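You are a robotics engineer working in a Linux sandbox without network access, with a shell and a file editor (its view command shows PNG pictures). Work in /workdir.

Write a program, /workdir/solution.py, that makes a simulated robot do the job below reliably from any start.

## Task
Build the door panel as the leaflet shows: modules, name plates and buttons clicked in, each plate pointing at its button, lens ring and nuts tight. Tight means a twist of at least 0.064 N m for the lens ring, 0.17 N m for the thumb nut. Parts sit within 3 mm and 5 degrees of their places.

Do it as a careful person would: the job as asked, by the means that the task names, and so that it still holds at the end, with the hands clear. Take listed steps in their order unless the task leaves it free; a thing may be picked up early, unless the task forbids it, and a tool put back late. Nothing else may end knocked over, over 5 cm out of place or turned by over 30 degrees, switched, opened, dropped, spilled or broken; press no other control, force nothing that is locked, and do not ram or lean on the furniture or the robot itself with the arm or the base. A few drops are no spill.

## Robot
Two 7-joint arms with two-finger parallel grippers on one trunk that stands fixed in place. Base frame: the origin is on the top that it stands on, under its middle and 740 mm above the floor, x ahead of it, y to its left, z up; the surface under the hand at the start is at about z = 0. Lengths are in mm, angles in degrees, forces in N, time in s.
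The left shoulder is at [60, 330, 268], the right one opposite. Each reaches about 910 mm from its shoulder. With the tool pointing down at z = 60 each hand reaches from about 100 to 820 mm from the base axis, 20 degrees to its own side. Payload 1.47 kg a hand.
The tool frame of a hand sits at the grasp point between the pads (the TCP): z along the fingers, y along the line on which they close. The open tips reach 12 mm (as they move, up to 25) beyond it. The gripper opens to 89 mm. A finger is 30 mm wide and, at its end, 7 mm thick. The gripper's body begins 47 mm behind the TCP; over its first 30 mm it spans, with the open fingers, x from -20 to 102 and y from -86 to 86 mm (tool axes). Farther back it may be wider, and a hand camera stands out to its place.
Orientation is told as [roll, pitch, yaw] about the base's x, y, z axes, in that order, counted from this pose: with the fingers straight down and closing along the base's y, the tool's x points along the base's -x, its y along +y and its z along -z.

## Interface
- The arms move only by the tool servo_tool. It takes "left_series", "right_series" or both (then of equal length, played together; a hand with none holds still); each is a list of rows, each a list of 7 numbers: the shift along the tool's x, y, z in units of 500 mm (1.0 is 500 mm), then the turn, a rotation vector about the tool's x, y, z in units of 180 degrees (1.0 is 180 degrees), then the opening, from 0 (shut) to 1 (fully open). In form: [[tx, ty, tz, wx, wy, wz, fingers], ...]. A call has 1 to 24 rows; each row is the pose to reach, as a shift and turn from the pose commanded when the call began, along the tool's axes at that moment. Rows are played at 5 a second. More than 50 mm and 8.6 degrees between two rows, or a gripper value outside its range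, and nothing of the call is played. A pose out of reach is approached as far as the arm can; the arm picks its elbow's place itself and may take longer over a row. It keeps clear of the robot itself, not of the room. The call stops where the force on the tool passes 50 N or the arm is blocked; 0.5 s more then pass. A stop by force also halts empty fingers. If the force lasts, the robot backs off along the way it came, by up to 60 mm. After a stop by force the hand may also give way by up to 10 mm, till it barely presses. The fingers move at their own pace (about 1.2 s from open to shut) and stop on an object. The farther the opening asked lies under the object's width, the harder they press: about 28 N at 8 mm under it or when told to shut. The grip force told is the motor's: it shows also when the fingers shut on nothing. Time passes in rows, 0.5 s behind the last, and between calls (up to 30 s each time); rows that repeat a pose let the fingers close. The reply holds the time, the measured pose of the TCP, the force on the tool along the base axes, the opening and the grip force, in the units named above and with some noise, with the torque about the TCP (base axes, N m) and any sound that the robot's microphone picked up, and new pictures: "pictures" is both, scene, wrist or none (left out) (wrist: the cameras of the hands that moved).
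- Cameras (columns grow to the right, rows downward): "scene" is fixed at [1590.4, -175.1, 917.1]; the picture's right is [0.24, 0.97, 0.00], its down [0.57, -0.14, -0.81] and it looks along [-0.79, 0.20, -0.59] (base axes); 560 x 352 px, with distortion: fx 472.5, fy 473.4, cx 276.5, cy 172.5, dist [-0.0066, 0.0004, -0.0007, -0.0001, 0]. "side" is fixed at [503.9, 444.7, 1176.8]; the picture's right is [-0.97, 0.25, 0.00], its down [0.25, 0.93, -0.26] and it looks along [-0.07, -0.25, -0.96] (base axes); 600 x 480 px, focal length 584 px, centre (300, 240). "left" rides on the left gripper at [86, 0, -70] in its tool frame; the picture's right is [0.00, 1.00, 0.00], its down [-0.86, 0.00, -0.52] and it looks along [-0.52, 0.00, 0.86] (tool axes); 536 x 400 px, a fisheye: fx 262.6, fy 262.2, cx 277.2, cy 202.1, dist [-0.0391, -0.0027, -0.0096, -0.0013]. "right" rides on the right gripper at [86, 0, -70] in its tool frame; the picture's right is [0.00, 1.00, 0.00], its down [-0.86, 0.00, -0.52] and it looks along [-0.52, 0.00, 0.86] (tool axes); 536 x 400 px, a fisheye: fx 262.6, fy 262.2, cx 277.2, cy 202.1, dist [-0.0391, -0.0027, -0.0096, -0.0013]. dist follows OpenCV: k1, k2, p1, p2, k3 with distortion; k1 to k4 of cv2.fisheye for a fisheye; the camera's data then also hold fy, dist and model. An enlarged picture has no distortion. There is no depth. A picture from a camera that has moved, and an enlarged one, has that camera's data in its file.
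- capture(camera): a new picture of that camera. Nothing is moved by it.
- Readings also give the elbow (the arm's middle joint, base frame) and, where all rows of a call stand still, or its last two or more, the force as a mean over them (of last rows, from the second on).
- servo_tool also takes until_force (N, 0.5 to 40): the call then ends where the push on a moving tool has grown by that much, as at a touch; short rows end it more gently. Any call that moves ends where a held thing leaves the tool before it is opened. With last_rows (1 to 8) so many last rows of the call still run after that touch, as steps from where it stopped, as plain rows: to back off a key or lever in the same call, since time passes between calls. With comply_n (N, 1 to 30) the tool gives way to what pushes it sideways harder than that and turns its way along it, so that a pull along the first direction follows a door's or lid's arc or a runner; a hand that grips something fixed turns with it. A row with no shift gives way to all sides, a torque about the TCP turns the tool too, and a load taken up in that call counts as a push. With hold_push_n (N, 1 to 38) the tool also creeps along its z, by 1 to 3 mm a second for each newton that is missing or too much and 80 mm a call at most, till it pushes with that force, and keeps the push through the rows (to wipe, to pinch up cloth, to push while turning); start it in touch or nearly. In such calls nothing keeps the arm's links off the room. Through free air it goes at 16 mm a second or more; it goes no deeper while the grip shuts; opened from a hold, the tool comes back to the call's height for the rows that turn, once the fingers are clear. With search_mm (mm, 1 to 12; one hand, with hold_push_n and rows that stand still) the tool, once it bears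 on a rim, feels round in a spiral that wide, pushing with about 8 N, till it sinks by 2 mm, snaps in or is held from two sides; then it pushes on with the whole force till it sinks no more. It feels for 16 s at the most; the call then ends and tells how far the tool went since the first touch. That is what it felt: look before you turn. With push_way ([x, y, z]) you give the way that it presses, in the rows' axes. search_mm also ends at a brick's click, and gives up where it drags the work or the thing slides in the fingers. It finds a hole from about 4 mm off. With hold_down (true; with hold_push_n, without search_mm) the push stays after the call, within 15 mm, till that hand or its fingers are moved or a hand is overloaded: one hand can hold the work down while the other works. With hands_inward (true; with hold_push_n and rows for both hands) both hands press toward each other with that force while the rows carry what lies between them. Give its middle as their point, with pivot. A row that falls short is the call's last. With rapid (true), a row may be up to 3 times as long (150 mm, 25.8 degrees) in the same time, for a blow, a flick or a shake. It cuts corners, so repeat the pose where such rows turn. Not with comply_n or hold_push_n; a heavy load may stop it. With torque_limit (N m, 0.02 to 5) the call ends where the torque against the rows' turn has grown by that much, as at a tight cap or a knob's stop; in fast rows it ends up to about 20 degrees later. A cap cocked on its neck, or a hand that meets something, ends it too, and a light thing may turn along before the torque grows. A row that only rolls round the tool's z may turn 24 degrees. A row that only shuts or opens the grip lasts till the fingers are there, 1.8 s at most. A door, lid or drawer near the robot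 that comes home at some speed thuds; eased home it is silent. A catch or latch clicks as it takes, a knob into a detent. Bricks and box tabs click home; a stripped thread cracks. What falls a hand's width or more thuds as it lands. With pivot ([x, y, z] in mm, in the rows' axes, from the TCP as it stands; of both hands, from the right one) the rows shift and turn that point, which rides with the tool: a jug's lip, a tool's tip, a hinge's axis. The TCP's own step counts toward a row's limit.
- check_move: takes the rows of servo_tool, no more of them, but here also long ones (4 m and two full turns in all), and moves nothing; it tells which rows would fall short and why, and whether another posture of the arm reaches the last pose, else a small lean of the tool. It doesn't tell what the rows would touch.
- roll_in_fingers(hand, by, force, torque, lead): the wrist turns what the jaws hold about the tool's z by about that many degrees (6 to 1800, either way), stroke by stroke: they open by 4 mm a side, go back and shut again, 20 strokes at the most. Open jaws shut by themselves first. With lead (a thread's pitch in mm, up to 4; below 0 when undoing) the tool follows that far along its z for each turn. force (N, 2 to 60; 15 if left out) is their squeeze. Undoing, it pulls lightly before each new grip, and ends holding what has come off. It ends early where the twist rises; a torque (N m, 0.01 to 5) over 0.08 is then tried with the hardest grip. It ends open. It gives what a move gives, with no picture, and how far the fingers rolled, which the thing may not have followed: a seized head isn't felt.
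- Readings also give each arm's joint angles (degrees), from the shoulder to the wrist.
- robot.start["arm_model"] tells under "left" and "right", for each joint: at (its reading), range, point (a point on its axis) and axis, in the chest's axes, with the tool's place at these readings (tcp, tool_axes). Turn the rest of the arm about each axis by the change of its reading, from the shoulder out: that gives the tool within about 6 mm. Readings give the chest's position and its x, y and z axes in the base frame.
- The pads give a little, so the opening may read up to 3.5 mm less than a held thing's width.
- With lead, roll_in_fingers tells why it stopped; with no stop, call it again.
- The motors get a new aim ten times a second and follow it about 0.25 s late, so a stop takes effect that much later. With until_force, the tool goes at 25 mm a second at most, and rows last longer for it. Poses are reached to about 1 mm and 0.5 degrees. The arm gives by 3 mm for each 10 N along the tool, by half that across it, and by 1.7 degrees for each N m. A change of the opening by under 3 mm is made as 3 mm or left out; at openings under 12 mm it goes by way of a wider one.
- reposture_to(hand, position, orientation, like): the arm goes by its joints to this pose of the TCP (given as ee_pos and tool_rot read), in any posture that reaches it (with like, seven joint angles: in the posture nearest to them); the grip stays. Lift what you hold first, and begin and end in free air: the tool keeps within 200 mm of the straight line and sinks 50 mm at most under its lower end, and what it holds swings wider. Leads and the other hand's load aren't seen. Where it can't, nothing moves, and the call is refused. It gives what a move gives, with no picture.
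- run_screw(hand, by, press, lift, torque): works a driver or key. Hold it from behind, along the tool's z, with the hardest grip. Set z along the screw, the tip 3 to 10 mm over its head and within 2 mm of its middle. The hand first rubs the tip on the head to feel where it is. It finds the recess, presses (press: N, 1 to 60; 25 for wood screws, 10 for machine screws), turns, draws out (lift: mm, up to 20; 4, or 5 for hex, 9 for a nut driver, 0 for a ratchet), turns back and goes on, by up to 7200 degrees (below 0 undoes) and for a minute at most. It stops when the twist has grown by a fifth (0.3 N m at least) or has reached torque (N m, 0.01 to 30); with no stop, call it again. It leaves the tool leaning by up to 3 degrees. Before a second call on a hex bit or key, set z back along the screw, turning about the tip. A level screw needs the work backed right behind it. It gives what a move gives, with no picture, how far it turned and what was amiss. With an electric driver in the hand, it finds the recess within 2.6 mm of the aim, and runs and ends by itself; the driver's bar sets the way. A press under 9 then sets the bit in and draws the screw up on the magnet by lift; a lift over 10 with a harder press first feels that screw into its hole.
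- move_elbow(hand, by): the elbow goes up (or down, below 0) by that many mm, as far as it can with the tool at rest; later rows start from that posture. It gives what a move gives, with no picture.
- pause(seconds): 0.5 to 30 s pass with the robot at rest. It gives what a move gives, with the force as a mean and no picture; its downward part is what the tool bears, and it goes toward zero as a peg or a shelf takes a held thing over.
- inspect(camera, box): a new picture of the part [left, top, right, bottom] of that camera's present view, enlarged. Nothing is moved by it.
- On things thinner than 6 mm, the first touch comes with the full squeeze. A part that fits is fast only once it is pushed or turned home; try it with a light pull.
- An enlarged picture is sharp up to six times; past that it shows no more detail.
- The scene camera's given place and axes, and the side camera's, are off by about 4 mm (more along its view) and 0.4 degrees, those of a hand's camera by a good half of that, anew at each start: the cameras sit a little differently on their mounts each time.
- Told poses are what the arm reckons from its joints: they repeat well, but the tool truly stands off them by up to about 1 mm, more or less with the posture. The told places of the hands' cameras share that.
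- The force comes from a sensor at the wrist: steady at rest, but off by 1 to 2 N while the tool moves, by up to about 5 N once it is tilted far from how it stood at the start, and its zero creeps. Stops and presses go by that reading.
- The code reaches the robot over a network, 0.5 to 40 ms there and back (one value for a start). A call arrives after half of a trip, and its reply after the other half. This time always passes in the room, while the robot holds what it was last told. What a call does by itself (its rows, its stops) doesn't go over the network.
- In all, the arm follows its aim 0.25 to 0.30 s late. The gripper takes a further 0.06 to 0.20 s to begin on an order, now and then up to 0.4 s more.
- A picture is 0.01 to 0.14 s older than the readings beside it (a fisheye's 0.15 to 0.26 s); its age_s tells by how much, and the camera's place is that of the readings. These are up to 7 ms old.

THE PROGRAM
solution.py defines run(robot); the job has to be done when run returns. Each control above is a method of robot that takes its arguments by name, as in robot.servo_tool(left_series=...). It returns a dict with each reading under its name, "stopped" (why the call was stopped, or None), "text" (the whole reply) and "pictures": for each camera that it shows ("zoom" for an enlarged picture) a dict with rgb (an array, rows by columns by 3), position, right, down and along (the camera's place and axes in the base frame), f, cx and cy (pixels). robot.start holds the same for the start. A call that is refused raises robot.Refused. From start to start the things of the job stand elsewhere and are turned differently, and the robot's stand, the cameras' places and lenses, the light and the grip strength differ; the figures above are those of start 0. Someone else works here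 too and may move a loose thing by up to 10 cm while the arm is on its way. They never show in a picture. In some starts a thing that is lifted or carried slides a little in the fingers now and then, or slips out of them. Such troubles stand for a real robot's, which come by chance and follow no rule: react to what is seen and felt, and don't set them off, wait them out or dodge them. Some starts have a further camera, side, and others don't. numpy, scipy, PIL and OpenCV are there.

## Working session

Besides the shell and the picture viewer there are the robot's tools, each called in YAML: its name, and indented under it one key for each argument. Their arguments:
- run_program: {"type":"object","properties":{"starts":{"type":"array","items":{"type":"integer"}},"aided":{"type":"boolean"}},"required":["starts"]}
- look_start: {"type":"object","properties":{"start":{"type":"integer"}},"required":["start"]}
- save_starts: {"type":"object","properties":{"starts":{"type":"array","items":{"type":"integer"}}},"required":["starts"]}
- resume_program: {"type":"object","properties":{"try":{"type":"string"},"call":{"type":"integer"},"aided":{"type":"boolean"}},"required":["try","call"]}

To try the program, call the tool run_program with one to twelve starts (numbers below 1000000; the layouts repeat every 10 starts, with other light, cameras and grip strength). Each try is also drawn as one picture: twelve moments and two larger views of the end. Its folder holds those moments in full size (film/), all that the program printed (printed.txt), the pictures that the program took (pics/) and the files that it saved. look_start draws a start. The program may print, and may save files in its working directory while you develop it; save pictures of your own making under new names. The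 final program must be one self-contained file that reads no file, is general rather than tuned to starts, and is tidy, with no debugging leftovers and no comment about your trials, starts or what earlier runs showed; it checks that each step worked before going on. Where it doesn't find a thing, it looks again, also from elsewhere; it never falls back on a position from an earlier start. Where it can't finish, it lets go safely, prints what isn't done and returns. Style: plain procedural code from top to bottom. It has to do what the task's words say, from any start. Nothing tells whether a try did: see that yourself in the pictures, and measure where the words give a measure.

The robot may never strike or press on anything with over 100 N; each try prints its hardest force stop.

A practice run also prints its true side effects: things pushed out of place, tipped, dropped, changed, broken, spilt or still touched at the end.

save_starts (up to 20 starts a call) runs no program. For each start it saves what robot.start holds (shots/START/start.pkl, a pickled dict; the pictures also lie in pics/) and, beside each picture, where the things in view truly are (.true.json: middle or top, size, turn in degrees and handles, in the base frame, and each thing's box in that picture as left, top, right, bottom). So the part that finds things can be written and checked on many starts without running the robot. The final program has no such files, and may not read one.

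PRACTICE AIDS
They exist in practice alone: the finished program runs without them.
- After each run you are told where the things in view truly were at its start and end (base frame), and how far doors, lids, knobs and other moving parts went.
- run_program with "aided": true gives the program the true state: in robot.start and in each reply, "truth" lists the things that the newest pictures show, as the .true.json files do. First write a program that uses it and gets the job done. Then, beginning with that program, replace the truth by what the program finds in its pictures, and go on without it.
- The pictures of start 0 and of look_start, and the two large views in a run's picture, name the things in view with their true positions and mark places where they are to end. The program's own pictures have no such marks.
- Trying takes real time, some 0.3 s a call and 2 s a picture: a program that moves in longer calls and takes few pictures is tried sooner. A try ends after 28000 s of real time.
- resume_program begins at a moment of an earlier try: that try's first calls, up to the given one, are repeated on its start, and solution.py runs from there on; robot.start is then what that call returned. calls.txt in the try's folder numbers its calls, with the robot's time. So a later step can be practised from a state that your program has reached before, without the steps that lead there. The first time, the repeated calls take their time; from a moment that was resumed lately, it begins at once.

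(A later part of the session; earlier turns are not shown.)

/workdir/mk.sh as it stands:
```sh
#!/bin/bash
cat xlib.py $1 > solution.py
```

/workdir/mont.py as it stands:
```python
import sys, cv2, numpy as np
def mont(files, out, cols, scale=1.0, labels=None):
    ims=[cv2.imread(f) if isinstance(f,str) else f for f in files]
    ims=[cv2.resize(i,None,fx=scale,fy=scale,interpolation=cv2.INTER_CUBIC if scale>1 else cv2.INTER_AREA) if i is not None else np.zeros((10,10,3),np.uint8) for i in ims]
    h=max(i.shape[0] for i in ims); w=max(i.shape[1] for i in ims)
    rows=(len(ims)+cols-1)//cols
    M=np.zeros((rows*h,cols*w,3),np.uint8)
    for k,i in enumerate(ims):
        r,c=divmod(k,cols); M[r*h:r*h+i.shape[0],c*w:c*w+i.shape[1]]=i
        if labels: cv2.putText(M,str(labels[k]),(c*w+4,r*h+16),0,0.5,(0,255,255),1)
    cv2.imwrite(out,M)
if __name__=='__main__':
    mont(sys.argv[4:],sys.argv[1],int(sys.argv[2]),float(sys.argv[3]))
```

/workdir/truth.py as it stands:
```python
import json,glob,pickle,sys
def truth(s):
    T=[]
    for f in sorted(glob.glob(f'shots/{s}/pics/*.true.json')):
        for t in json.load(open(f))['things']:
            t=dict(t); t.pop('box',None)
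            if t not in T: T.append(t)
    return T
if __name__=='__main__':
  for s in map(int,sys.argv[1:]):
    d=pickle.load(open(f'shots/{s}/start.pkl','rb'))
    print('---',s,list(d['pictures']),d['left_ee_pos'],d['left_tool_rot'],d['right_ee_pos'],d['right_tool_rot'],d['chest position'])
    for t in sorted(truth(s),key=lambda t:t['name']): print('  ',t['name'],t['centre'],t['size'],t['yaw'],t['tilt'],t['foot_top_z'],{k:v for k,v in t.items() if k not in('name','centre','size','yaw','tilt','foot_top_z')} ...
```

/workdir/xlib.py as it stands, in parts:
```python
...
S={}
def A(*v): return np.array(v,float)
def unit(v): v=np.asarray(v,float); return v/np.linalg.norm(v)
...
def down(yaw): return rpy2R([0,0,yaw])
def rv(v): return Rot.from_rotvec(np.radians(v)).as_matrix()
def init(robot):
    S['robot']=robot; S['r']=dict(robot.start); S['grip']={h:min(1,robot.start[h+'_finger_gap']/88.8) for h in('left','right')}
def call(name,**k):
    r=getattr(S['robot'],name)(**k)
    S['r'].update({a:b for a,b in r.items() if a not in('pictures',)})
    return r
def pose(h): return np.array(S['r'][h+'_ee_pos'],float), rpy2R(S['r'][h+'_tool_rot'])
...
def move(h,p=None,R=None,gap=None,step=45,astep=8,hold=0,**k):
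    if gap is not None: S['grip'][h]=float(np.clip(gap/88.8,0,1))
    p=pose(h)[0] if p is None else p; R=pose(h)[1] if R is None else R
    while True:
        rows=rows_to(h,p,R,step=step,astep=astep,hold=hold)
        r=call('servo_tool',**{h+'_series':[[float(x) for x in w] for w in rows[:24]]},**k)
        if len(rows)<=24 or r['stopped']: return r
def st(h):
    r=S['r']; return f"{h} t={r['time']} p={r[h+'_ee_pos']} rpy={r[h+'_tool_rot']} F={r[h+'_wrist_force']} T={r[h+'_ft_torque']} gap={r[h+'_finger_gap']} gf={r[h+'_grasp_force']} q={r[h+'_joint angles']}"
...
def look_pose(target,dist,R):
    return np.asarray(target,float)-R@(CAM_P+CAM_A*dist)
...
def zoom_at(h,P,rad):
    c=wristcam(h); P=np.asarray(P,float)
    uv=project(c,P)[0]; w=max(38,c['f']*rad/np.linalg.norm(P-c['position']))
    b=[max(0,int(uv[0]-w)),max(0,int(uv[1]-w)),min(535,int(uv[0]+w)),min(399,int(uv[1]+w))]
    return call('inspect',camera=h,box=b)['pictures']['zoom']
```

View /workdir/v/a.png

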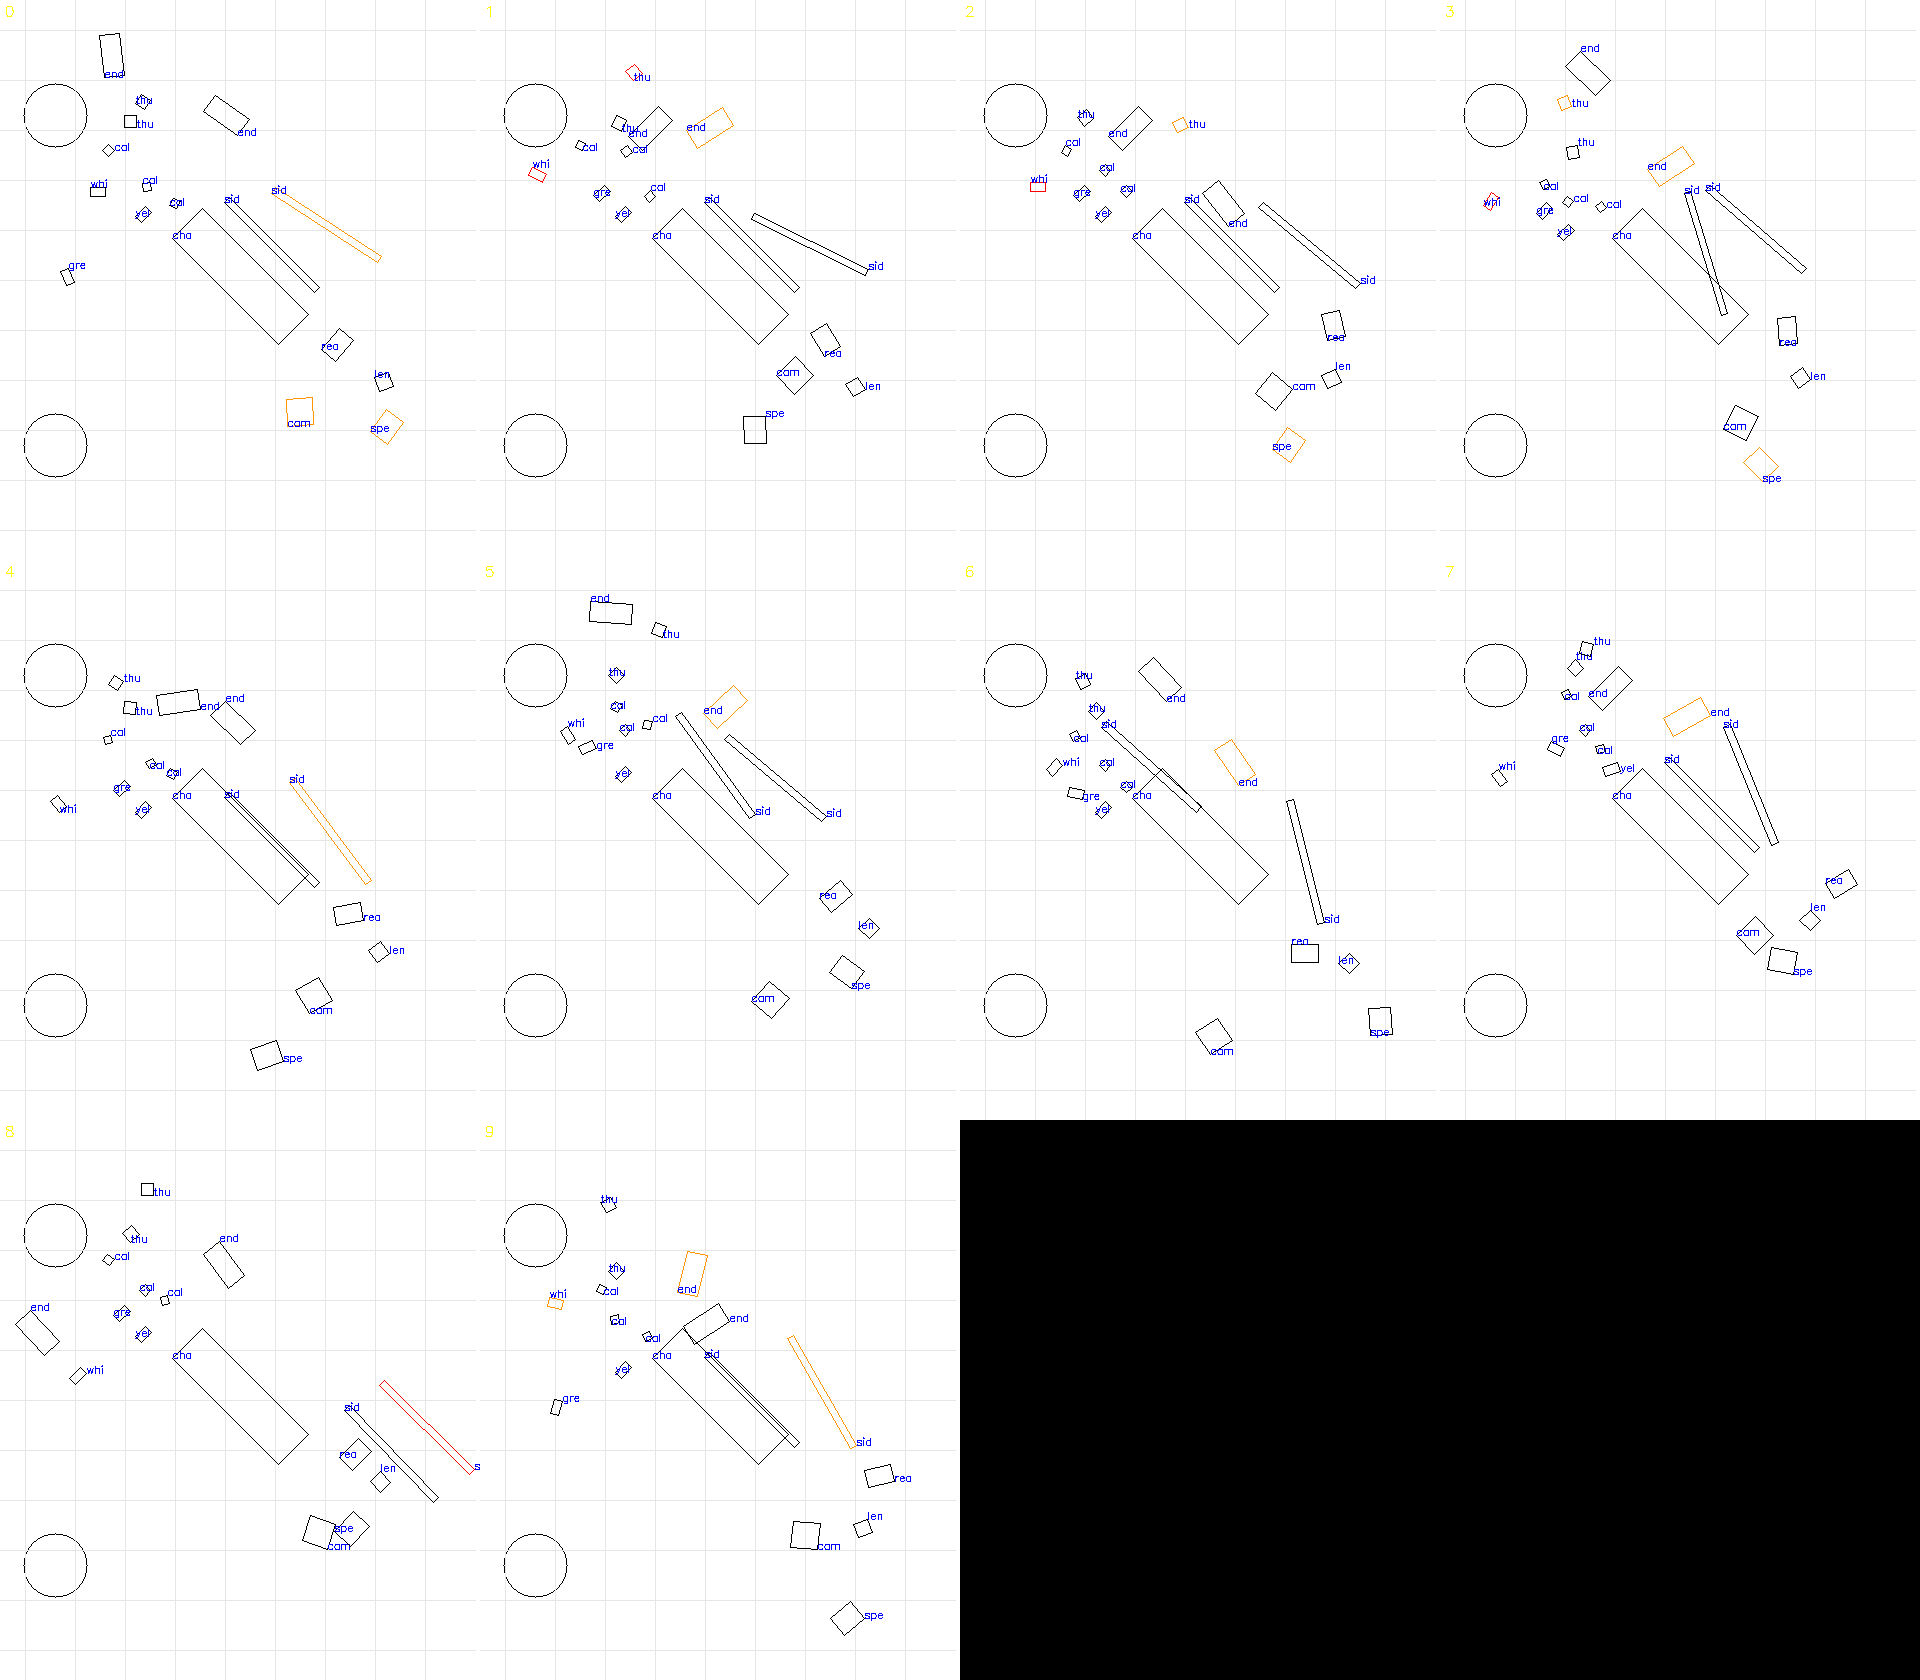

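look_start:
  start: 5

```text
time: 0.0
left_ee_pos: [439.1, 466.6, 264.2]
left_tool_rot: [0.0, 0.0, 0.0]
left_wrist_force: [0.0, 0.0, 0.0]
left_ft_torque: [-0.01, 0.0, -0.01]
left_finger_gap: 88.8
left_grasp_force: 0.1
left_joint angles: [-70.1, -20.4, 44.4, 125.2, 15.0, 70.3, 147.3]
left_elbow: [72.2, 255.1, 556.1]
right_ee_pos: [462.4, 6.3, 269.8]
right_tool_rot: [0.0, 0.0, 0.1]
right_wrist_force: [-0.1, -0.2, 0.0]
right_ft_torque: [0.03, -0.01, 0.0]
right_finger_gap: 88.8
right_grasp_force: 0.1
right_joint angles: [28.7, 9.4, 12.1, 98.8, -2.0, 72.0, -138.7]
right_elbow: [141.0, -273.1, 549.1]
chest position: [0.0, -0.1, 268.0]
chest axes: [[1.0, 0.0002, 0.0], [-0.0002, 1.0, 0.0], [0.0, 0.0, 1.0]]
pictures: runs/005_start5/pics/000_scene.png, runs/005_start5/pics/000_right.png, runs/005_start5/pics/000_left.png, runs/005_start5/pics/000_side.png
```

```bash
cd /workdir && python3 mont.py v/a.png 3 1.1 runs/005_start5/pics/000_{scene,side,right}.png shots/15/pics/000_{scene,side,right}.png shots/18/pics/000_{scene,side,right}.png
```

```text
(no output)
```

View /workdir/v/a.png

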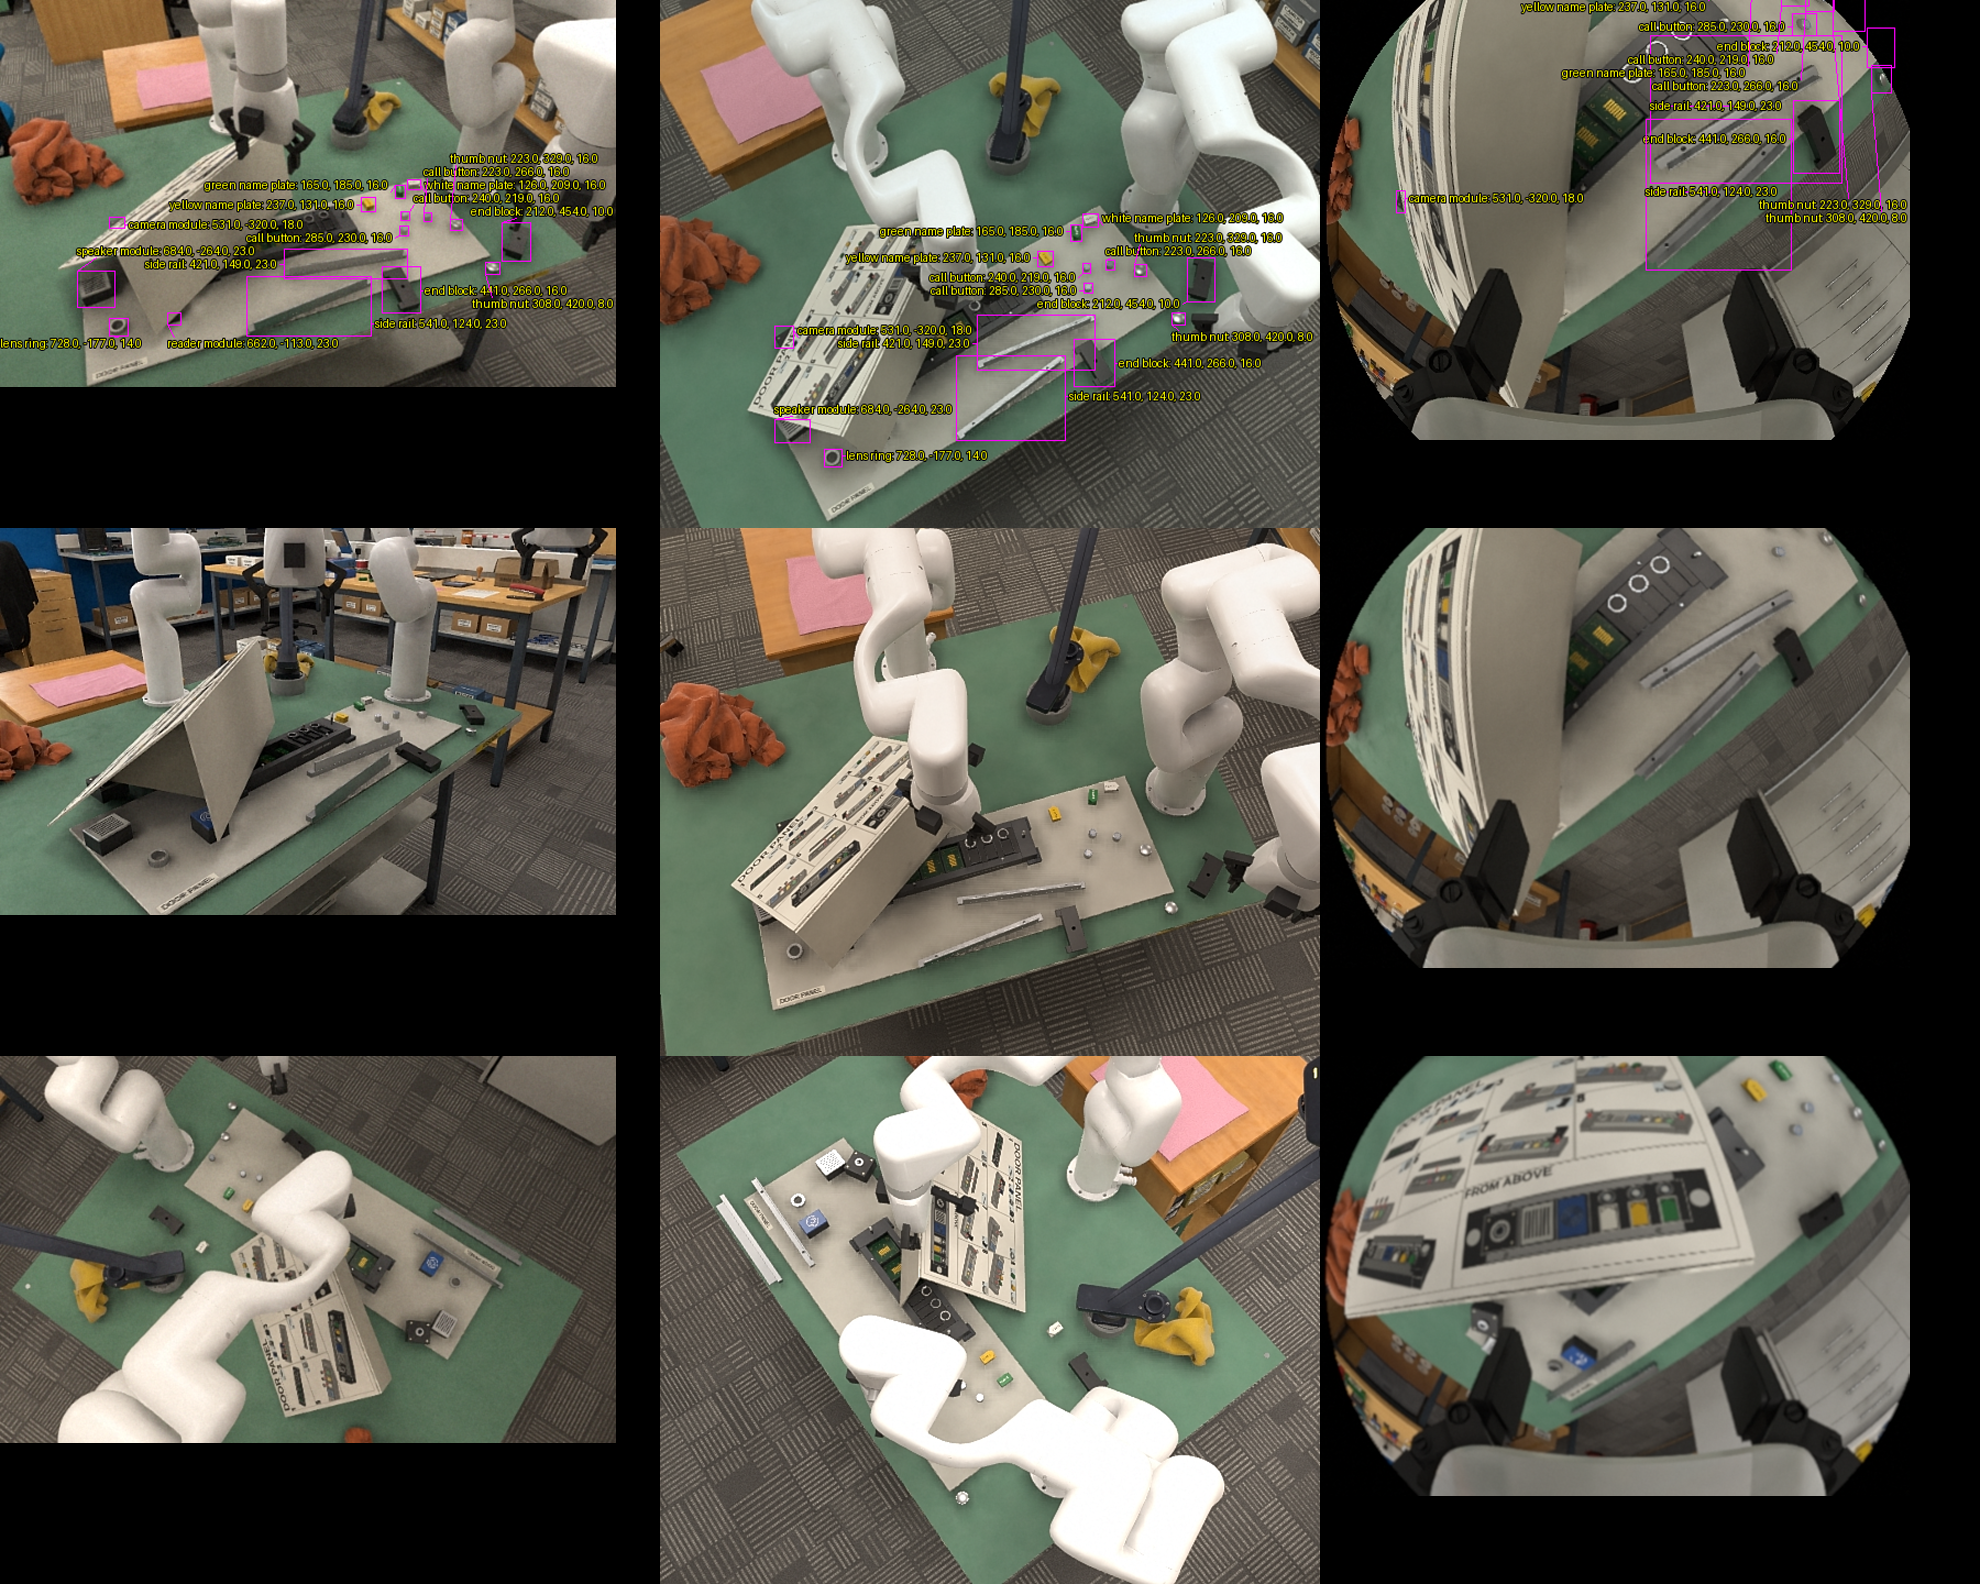

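```bash
cd /workdir && cat > e3.py <<'E'
def run(robot):
    init(robot)
    h='right'
    move(h,[480,60,330],down(0),gap=0)
    move(h,[480,60,130],down(0))
    for y in (20,-20,-60,-100,-140,-180):
        r=move(h,[480,y,130],down(0),until_force=15,pictures='scene'); print(st(h),r['stopped'])
        if r['stopped']: break
    move(h,[480,60,130],down(0))
    move(h,[480,60,330],down(0))
E
./mk.sh e3.py
```

```text
(no output)
```

run_program:
  starts: [5]

```text
start 5: the program ran to its end; ended at 14 s after 8 calls; force stops 0; side effects: none; picture: runs/006_start5/film.png
truly, at the start (base frame, mm): side rail middle [421.0, 149.0, 23.0], turned -54.0 degrees; end block middle [441.0, 266.0, 16.0], turned 133.0 degrees; side rail middle [541.0, 124.0, 23.0], turned -40.0 degrees; end block middle [212.0, 454.0, 10.0], turned 86.0 degrees; camera module middle [531.0, -320.0, 18.0], turned 139.0 degrees; speaker module middle [684.0, -264.0, 23.0], turned -127.0 degrees; reader module middle [662.0, -113.0, 23.0], turned 132.0 degrees; lens ring middle [728.0, -177.0, 14.0], turned 135.0 degrees; white name plate middle [126.0, 209.0, 16.0], turned 32.0 degrees; call button middle [285.0, 230.0, 16.0], turned -9.0 degrees; yellow name plate middle [237.0, 131.0, 16.0], turned 135.0 degrees; call button middle [240.0, 219.0, 16.0], turned 135.0 degrees; green name plate middle [165.0, 185.0, 16.0], turned -68.0 degrees; call button middle [223.0, 266.0, 16.0], turned 148.0 degrees; thumb nut middle [223.0, 329.0, 16.0], turned 135.0 degrees; thumb nut middle [308.0, 420.0, 8.0], turned -113.0 degrees
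truly, at the end (base frame, mm): side rail middle [421.0, 149.0, 23.0], turned -54.0 degrees; end block middle [441.0, 266.0, 16.0], turned 133.0 degrees; side rail middle [541.0, 124.0, 23.0], turned -40.0 degrees; end block middle [212.0, 454.0, 10.0], turned 86.0 degrees; camera module middle [547.0, -341.0, 18.0], turned 146.0 degrees; speaker module middle [684.0, -264.0, 23.0], turned -127.0 degrees; reader module middle [662.0, -113.0, 23.0], turned 132.0 degrees; lens ring middle [728.0, -177.0, 14.0], turned 135.0 degrees; white name plate middle [126.0, 209.0, 16.0], turned 32.0 degrees; call button middle [285.0, 230.0, 16.0], turned -9.0 degrees; yellow name plate middle [237.0, 131.0, 16.0], turned 135.0 degrees; call button middle [240.0, 219.0, 16.0], turned 135.0 degrees; green name plate middle [165.0, 185.0, 16.0], turned -68.0 degrees; call button middle [223.0, 266.0, 16.0], turned 148.0 degrees; thumb nut middle [223.0, 329.0, 16.0], turned 135.0 degrees; thumb nut middle [308.0, 420.0, 8.0], turned -113.0 degrees
right t=4.8 p=[479.5, 19.5, 130.0] rpy=[-0.1, 0.1, 0.0] F=[0.0, -0.3, 0.1] T=[0.03, 0.0, 0.01] gap=0.0 gf=22.7 q=[27.3, 21.0, 13.9, 107.0, -6.2, 52.8, -135.9] None
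right t=6.9 p=[479.4, -20.2, 129.9] rpy=[-0.1, 0.0, 0.0] F=[-0.3, 1.3, 0.8] T=[-0.11, -0.02, -0.02] gap=0.0 gf=22.2 q=[23.9, 16.7, 13.5, 113.2, -5.1, 50.8, -139.9] None
right t=9.1 p=[479.8, -56.8, 130.8] rpy=[-0.4, -0.1, 0.1] F=[-0.4, 6.3, 1.4] T=[-0.32, -0.05, -0.05] gap=0.0 gf=22.5 q=[20.9, 12.9, 12.8, 118.2, -4.2, 49.5, -143.9] None
right t=11.1 p=[478.1, -73.0, 135.8] rpy=[-1.2, -0.7, 0.7] F=[-1.1, 1.4, -0.5] T=[-0.04, -0.05, -0.05] gap=0.0 gf=22.6 q=[19.9, 10.6, 12.6, 120.2, -4.8, 49.6, -145.2] stopped in row 1 (right hand): the force on the tool changed by as much as was asked; the commanded pose now lies on the row's line, as far along as the tool got
```

```bash
cd /workdir; cat runs/006_start5/printed.txt
```

```text
right t=4.8 p=[479.5, 19.5, 130.0] rpy=[-0.1, 0.1, 0.0] F=[0.0, -0.3, 0.1] T=[0.03, 0.0, 0.01] gap=0.0 gf=22.7 q=[27.3, 21.0, 13.9, 107.0, -6.2, 52.8, -135.9] None
right t=6.9 p=[479.4, -20.2, 129.9] rpy=[-0.1, 0.0, 0.0] F=[-0.3, 1.3, 0.8] T=[-0.11, -0.02, -0.02] gap=0.0 gf=22.2 q=[23.9, 16.7, 13.5, 113.2, -5.1, 50.8, -139.9] None
right t=9.1 p=[479.8, -56.8, 130.8] rpy=[-0.4, -0.1, 0.1] F=[-0.4, 6.3, 1.4] T=[-0.32, -0.05, -0.05] gap=0.0 gf=22.5 q=[20.9, 12.9, 12.8, 118.2, -4.2, 49.5, -143.9] None
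right t=11.1 p=[478.1, -73.0, 135.8] rpy=[-1.2, -0.7, 0.7] F=[-1.1, 1.4, -0.5] T=[-0.04, -0.05, -0.05] gap=0.0 gf=22.6 q=[19.9, 10.6, 12.6, 120.2, -4.8, 49.6, -145.2] stopped in row 1 (right hand): the force on the tool changed by as much as was asked; the commanded pose now lies on the row's line, as far along as the tool got
```

View /workdir/runs/006_start5/film.png

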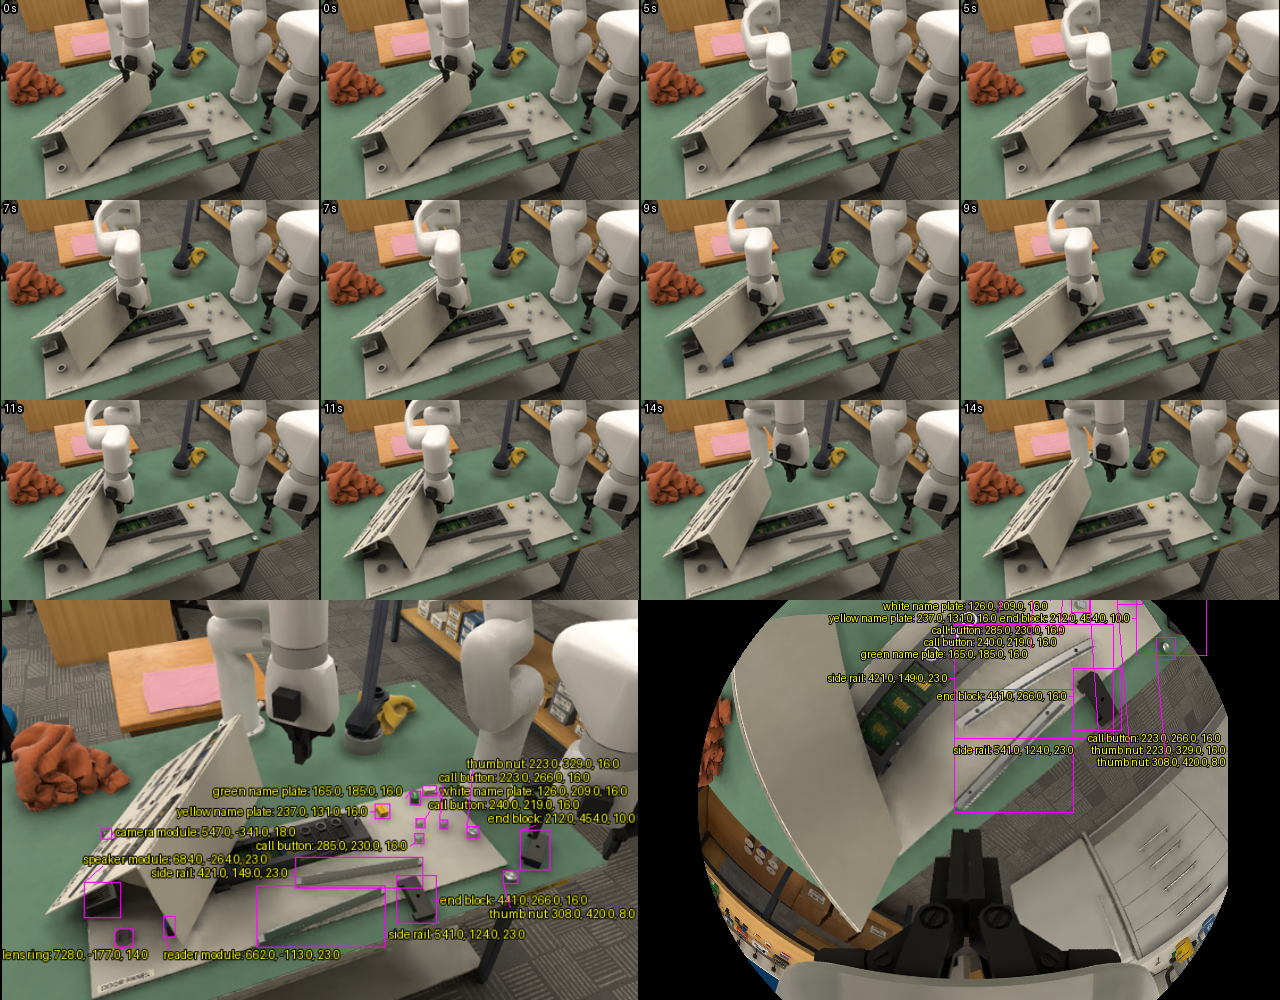

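```bash
cd /workdir
cat >> xlib.py <<'E'
SH={'left':A(60,330,268),'right':A(60,-330,268)}
def wrap(a): return (a+180)%360-180
def split(R):
    z=R[:,2]; ax=np.cross([0,0,-1.],z); s=np.linalg.norm(ax)
    t=ax/s*np.degrees(np.arctan2(s,-z[2])) if s>1e-9 else np.zeros(3)
    F=rv(-t)@R
    return t,np.degrees(np.arctan2(-F[1,0],-F[0,0]))
def azim(h,p): return np.degrees(np.arctan2(p[1]-SH[h][1],p[0]-SH[h][0]))
def path(h,p0,Ra,p1,Rb,step=45,astep=8,first=True):
    t0,y0=split(Ra); t1,y1=split(Rb)
    sg=1 if h=='left' else -1
    rel0=wrap(y0+180-azim(h,p0))
    if first: rel0+=360*round((sg*S['r'][h+'_joint angles'][6]-rel0)/360)
    dy=wrap(y1+180-azim(h,p1))-rel0+wrap(azim(h,p1)-azim(h,p0))
    n=max(1,int(np.ceil(max(np.linalg.norm(p1-p0)/step,np.hypot(dy,np.linalg.norm(t1-t0))*1.05/astep))))
    return [(p0+(p1-p0)*k/n,rv(t0+(t1-t0)*k/n)@down(y0+dy*k/n)) for k in range(1,n+1)]
def goto(h,p,R,gap=None,**k):
    if gap is not None: S['grip'][h]=float(np.clip(gap/88.8,0,1))
    W=path(h,*pose(h),np.asarray(p,float),R)
    while W:
        p0,Ra=pose(h); part,W=W[:20],W[20:]
        rows=[[*map(float,Ra.T@(q-p0)/500),*map(float,Rot.from_matrix(Ra.T@Q).as_rotvec()/np.pi),S['grip'][h]] for q,Q in part]
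        if not W: rows.append(rows[-1])
        r=call('servo_tool',**{h+'_series':rows},**k)
        if r['stopped']: print('STOP',r['stopped']); break
    return r
import pickle
SHOTS=[]
def keep(tag,h,pic):
    d={k:v for k,v in pic.items()}; d['rgb']=cv2.imencode('.png',pic['rgb'])[1]; d['tag']=tag; d['hand']=h; d['pose']=pose(h); d['gap']=S['r'][h+'_finger_gap']; SHOTS.append(d)
def dump(): pickle.dump(SHOTS,open('shots.pkl','wb'))
E
cat > e4.py <<'E'
import time
def run(robot):
    init(robot); t0=time.time()
    U=unit([-1,1,0]); V=unit([-1,-1,0]); C=A(431,7,35)
    goto('left',[300,560,350],down(90))
    h='right'
    for yaw,pitch in ((-45,0),(-135,0),(-225,0),(-135,25),(-135,-20)):
        for u in (-115,-40,40,115):
            R=down(yaw)@rv([0,-pitch,0]); t=C+U*u
            goto(h,look_pose(t,215,R),R); call('pause',seconds=0.5); keep('chassis',h,zoom_at(h,t,55))
    print(st(h),time.time()-t0)
    for name,t,rad in (('camera',[580,-191,30],45),('reader',[641,-120,25],45),('ring',[701,-214,14],25),('speaker',[500,-300,15],45),('rail',[560,4,23],45),('rail',[428,136,23],45),('block',[291,303,18],55),('nut',[228,313,16],22),('button',[290,167,16],22),('yellow',[237,131,16],25)):
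        for yaw in (-45,-135,-225):
            R=down(yaw)@rv([0,8,0]); p=look_pose(t,200,R)
            goto(h,p,R); call('pause',seconds=0.5); keep(name,h,zoom_at(h,t,rad))
    print(st(h),time.time()-t0)
    # finger tips
    goto(h,[560,150,150],down(-135)); goto(h,[700,-100,150],down(-135))
    for g in (88,70,50,30,15,0):
        goto(h,[705,-130,50],down(-135),gap=g); call('pause',seconds=1.5)
        r=move(h,[705,-130,10],down(-135),step=3,until_force=4); call('pause',seconds=0.5); print(g,st(h),r['stopped'])
        keep('fingers',h,call('capture',camera=h)['pictures'][h])
        move(h,[705,-130,50],down(-135))
    dump(); print(time.time()-t0)
E
./mk.sh e4.py
```

```text
(no output)
```

run_program:
  starts: [1]

```text
start 1: the program ran to its end; ended at 266 s after 199 calls; force stops 0; side effects: none; picture: runs/007_start1/film.png
truly, at the start (base frame, mm): side rail middle [494.0, 70.0, 23.0], turned 135.0 degrees; end block middle [410.0, 304.0, 16.0], turned 123.0 degrees; side rail middle [610.0, 71.0, 23.0], turned -26.0 degrees; end block middle [291.0, 303.0, 18.0], turned 135.0 degrees; camera module middle [580.0, -191.0, 26.0], turned 135.0 degrees; speaker module middle [500.0, -300.0, 15.0], turned 2.0 degrees; reader module middle [641.0, -120.0, 23.0], turned -149.0 degrees; lens ring middle [701.0, -214.0, 14.0], turned -59.0 degrees; white name plate middle [65.0, 210.0, 9.0], turned 65.0 degrees; call button middle [290.0, 167.0, 16.0], turned 42.0 degrees; yellow name plate middle [237.0, 131.0, 16.0], turned 135.0 degrees; call button middle [243.0, 257.0, 16.0], turned -54.0 degrees; green name plate middle [194.0, 173.0, 16.0], turned 135.0 degrees; call button middle [151.0, 269.0, 16.0], turned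 -112.0 degrees; thumb nut middle [228.0, 313.0, 16.0], turned -117.0 degrees; thumb nut middle [258.0, 415.0, 11.0], turned -141.0 degrees
truly, at the end (base frame, mm): side rail middle [494.0, 70.0, 23.0], turned 135.0 degrees; end block middle [410.0, 304.0, 16.0], turned 123.0 degrees; side rail middle [610.0, 71.0, 23.0], turned -26.0 degrees; end block middle [291.0, 303.0, 18.0], turned 135.0 degrees; camera module middle [580.0, -191.0, 26.0], turned 135.0 degrees; speaker module middle [500.0, -300.0, 15.0], turned 2.0 degrees; reader module middle [641.0, -119.0, 23.0], turned -149.0 degrees; lens ring middle [701.0, -214.0, 14.0], turned -59.0 degrees; white name plate middle [65.0, 210.0, 9.0], turned 65.0 degrees; call button middle [290.0, 167.0, 16.0], turned 42.0 degrees; yellow name plate middle [237.0, 131.0, 16.0], turned 135.0 degrees; call button middle [243.0, 257.0, 16.0], turned -54.0 degrees; green name plate middle [194.0, 173.0, 16.0], turned 135.0 degrees; call button middle [151.0, 269.0, 16.0], turned -112.0 degrees; thumb nut middle [228.0, 313.0, 16.0], turned -117.0 degrees; thumb nut middle [258.0, 415.0, 11.0], turned -141.0 degrees
right t=61.4 p=[338.7, 77.0, 150.5] rpy=[0.1, 20.1, -134.9] F=[0.0, 0.1, 0.2] T=[-0.02, 0.01, -0.01] gap=88.8 gf=0.0 q=[41.5, 0.1, 14.6, 138.0, -10.1, 22.5, 19.7] 49.88127326965332
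right t=215.9 p=[238.4, 129.2, 118.8] rpy=[0.1, 8.3, 135.0] F=[0.4, 0.4, 0.0] T=[-0.06, 0.06, 0.01] gap=88.8 gf=0.1 q=[74.5, 14.7, -3.1, 116.8, -8.3, 52.6, 121.7] 162.98853588104248
88 right t=228.7 p=[705.4, -129.8, 20.6] rpy=[0.0, 0.0, -134.9] F=[0.3, 0.5, 0.1] T=[-0.08, 0.04, 0.0] gap=88.8 gf=0.4 q=[14.2, 55.6, 4.8, 67.9, -4.8, 56.8, -25.5] stopped in row 12 (right hand): the force on the tool changed by as much as was asked; the commanded pose now lies on the row's line, as far along as the tool got
70 right t=236.2 p=[705.1, -129.7, 26.9] rpy=[0.0, 0.0, -134.9] F=[0.3, 0.3, 0.4] T=[-0.06, 0.03, 0.0] gap=70.1 gf=0.0 q=[14.2, 54.8, 4.9, 68.1, -4.8, 57.3, -25.5] stopped in row 11 (right hand): the force on the tool changed by as much as was asked; the commanded pose now lies on the row's line, as far along as the tool got
50 right t=243.5 p=[705.2, -130.1, 31.3] rpy=[0.0, 0.0, -134.9] F=[0.1, 0.1, 0.0] T=[-0.04, 0.04, 0.0] gap=49.9 gf=0.0 q=[14.1, 54.4, 5.0, 68.1, -4.8, 57.7, -25.5] stopped in row 9 (right hand): the force on the tool changed by as much as was asked; the commanded pose now lies on the row's line, as far along as the tool got
30 right t=250.7 p=[705.0, -130.3, 33.3] rpy=[0.0, 0.0, -135.0] F=[0.2, -0.1, 0.4] T=[-0.02, 0.05, -0.01] gap=30.1 gf=0.1 q=[14.1, 54.2, 5.0, 68.1, -4.8, 57.8, -25.5] stopped in row 9 (right hand): the force on the tool changed by as much as was asked; the commanded pose now lies on the row's line, as far along as the tool got
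15 right t=257.8 p=[705.5, -130.1, 33.6] rpy=[0.0, 0.0, -134.9] F=[0.1, 0.2, 0.4] T=[-0.06, 0.05, 0.0] gap=14.7 gf=0.1 q=[14.0, 54.3, 5.1, 67.9, -4.9, 58.0, -25.5] stopped in row 8 (right hand): the force on the tool changed by as much as was asked; the commanded pose now lies on the row's line, as far along as the tool got
0 right t=265.1 p=[705.4, -130.0, 32.7] rpy=[0.1, 0.1, -134.9] F=[0.3, -0.1, 0.4] T=[0.0, 0.04, 0.0] gap=0.0 gf=23.0 q=[14.1, 54.3, 5.1, 68.1, -5.0, 57.7, -25.4] stopped in row 8 (right hand): the force on the tool changed by as much as was asked; the commanded pose now lies on the row's line, as far along as the tool got
213.3585867881775
```

```bash
cd /workdir; ls runs/007_start1 . 
```

```text
.:
e1.py
e2.py
e3.py
e4.py
layouts.json
mk.sh
mont.py
pics
runs
shots
solution.py
start0
truth.py
v
xlib.py

runs/007_start1:
calls.txt
film
film.png
pics
printed.txt
shots.pkl
solution.py
```

```bash
cd /workdir && cat > ds.py <<'E'
import pickle,cv2,numpy as np
def load(run,name='shots.pkl'):
    import glob
    L=pickle.load(open(glob.glob(f'runs/{run}*/{name}')[0],'rb'))
    for d in L: d['rgb']=cv2.imdecode(d['rgb'],1)
    return L
def bgr(d): return np.ascontiguousarray(d['rgb'][:,:,::-1])
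E
python3 - <<'E'
from ds import *; from mont import mont
L=load('007')
mont([bgr(d) for d in L[:20]],'v/a.png',4,0.75,list(range(20)))
mont([bgr(d) for d in L[20:50]],'v/b.png',6,0.6,list(range(20,50)))
print([round(d['f']) for d in L])
E
```

```text
[989, 996, 989, 997, 989, 989, 997, 989, 997, 989, 997, 989, 989, 989, 997, 997, 996, 997, 989, 988, 1136, 1136, 1145, 1135, 1135, 1135, 1816, 1816, 1819, 1145, 1135, 1144, 1145, 1146, 1136, 1145, 1145, 1145, 920, 912, 919, 1819, 1819, 1819, 1819, 1819, 1819, 1819, 1819, 1819, 263, 263, 263, 263, 263, 263]
```

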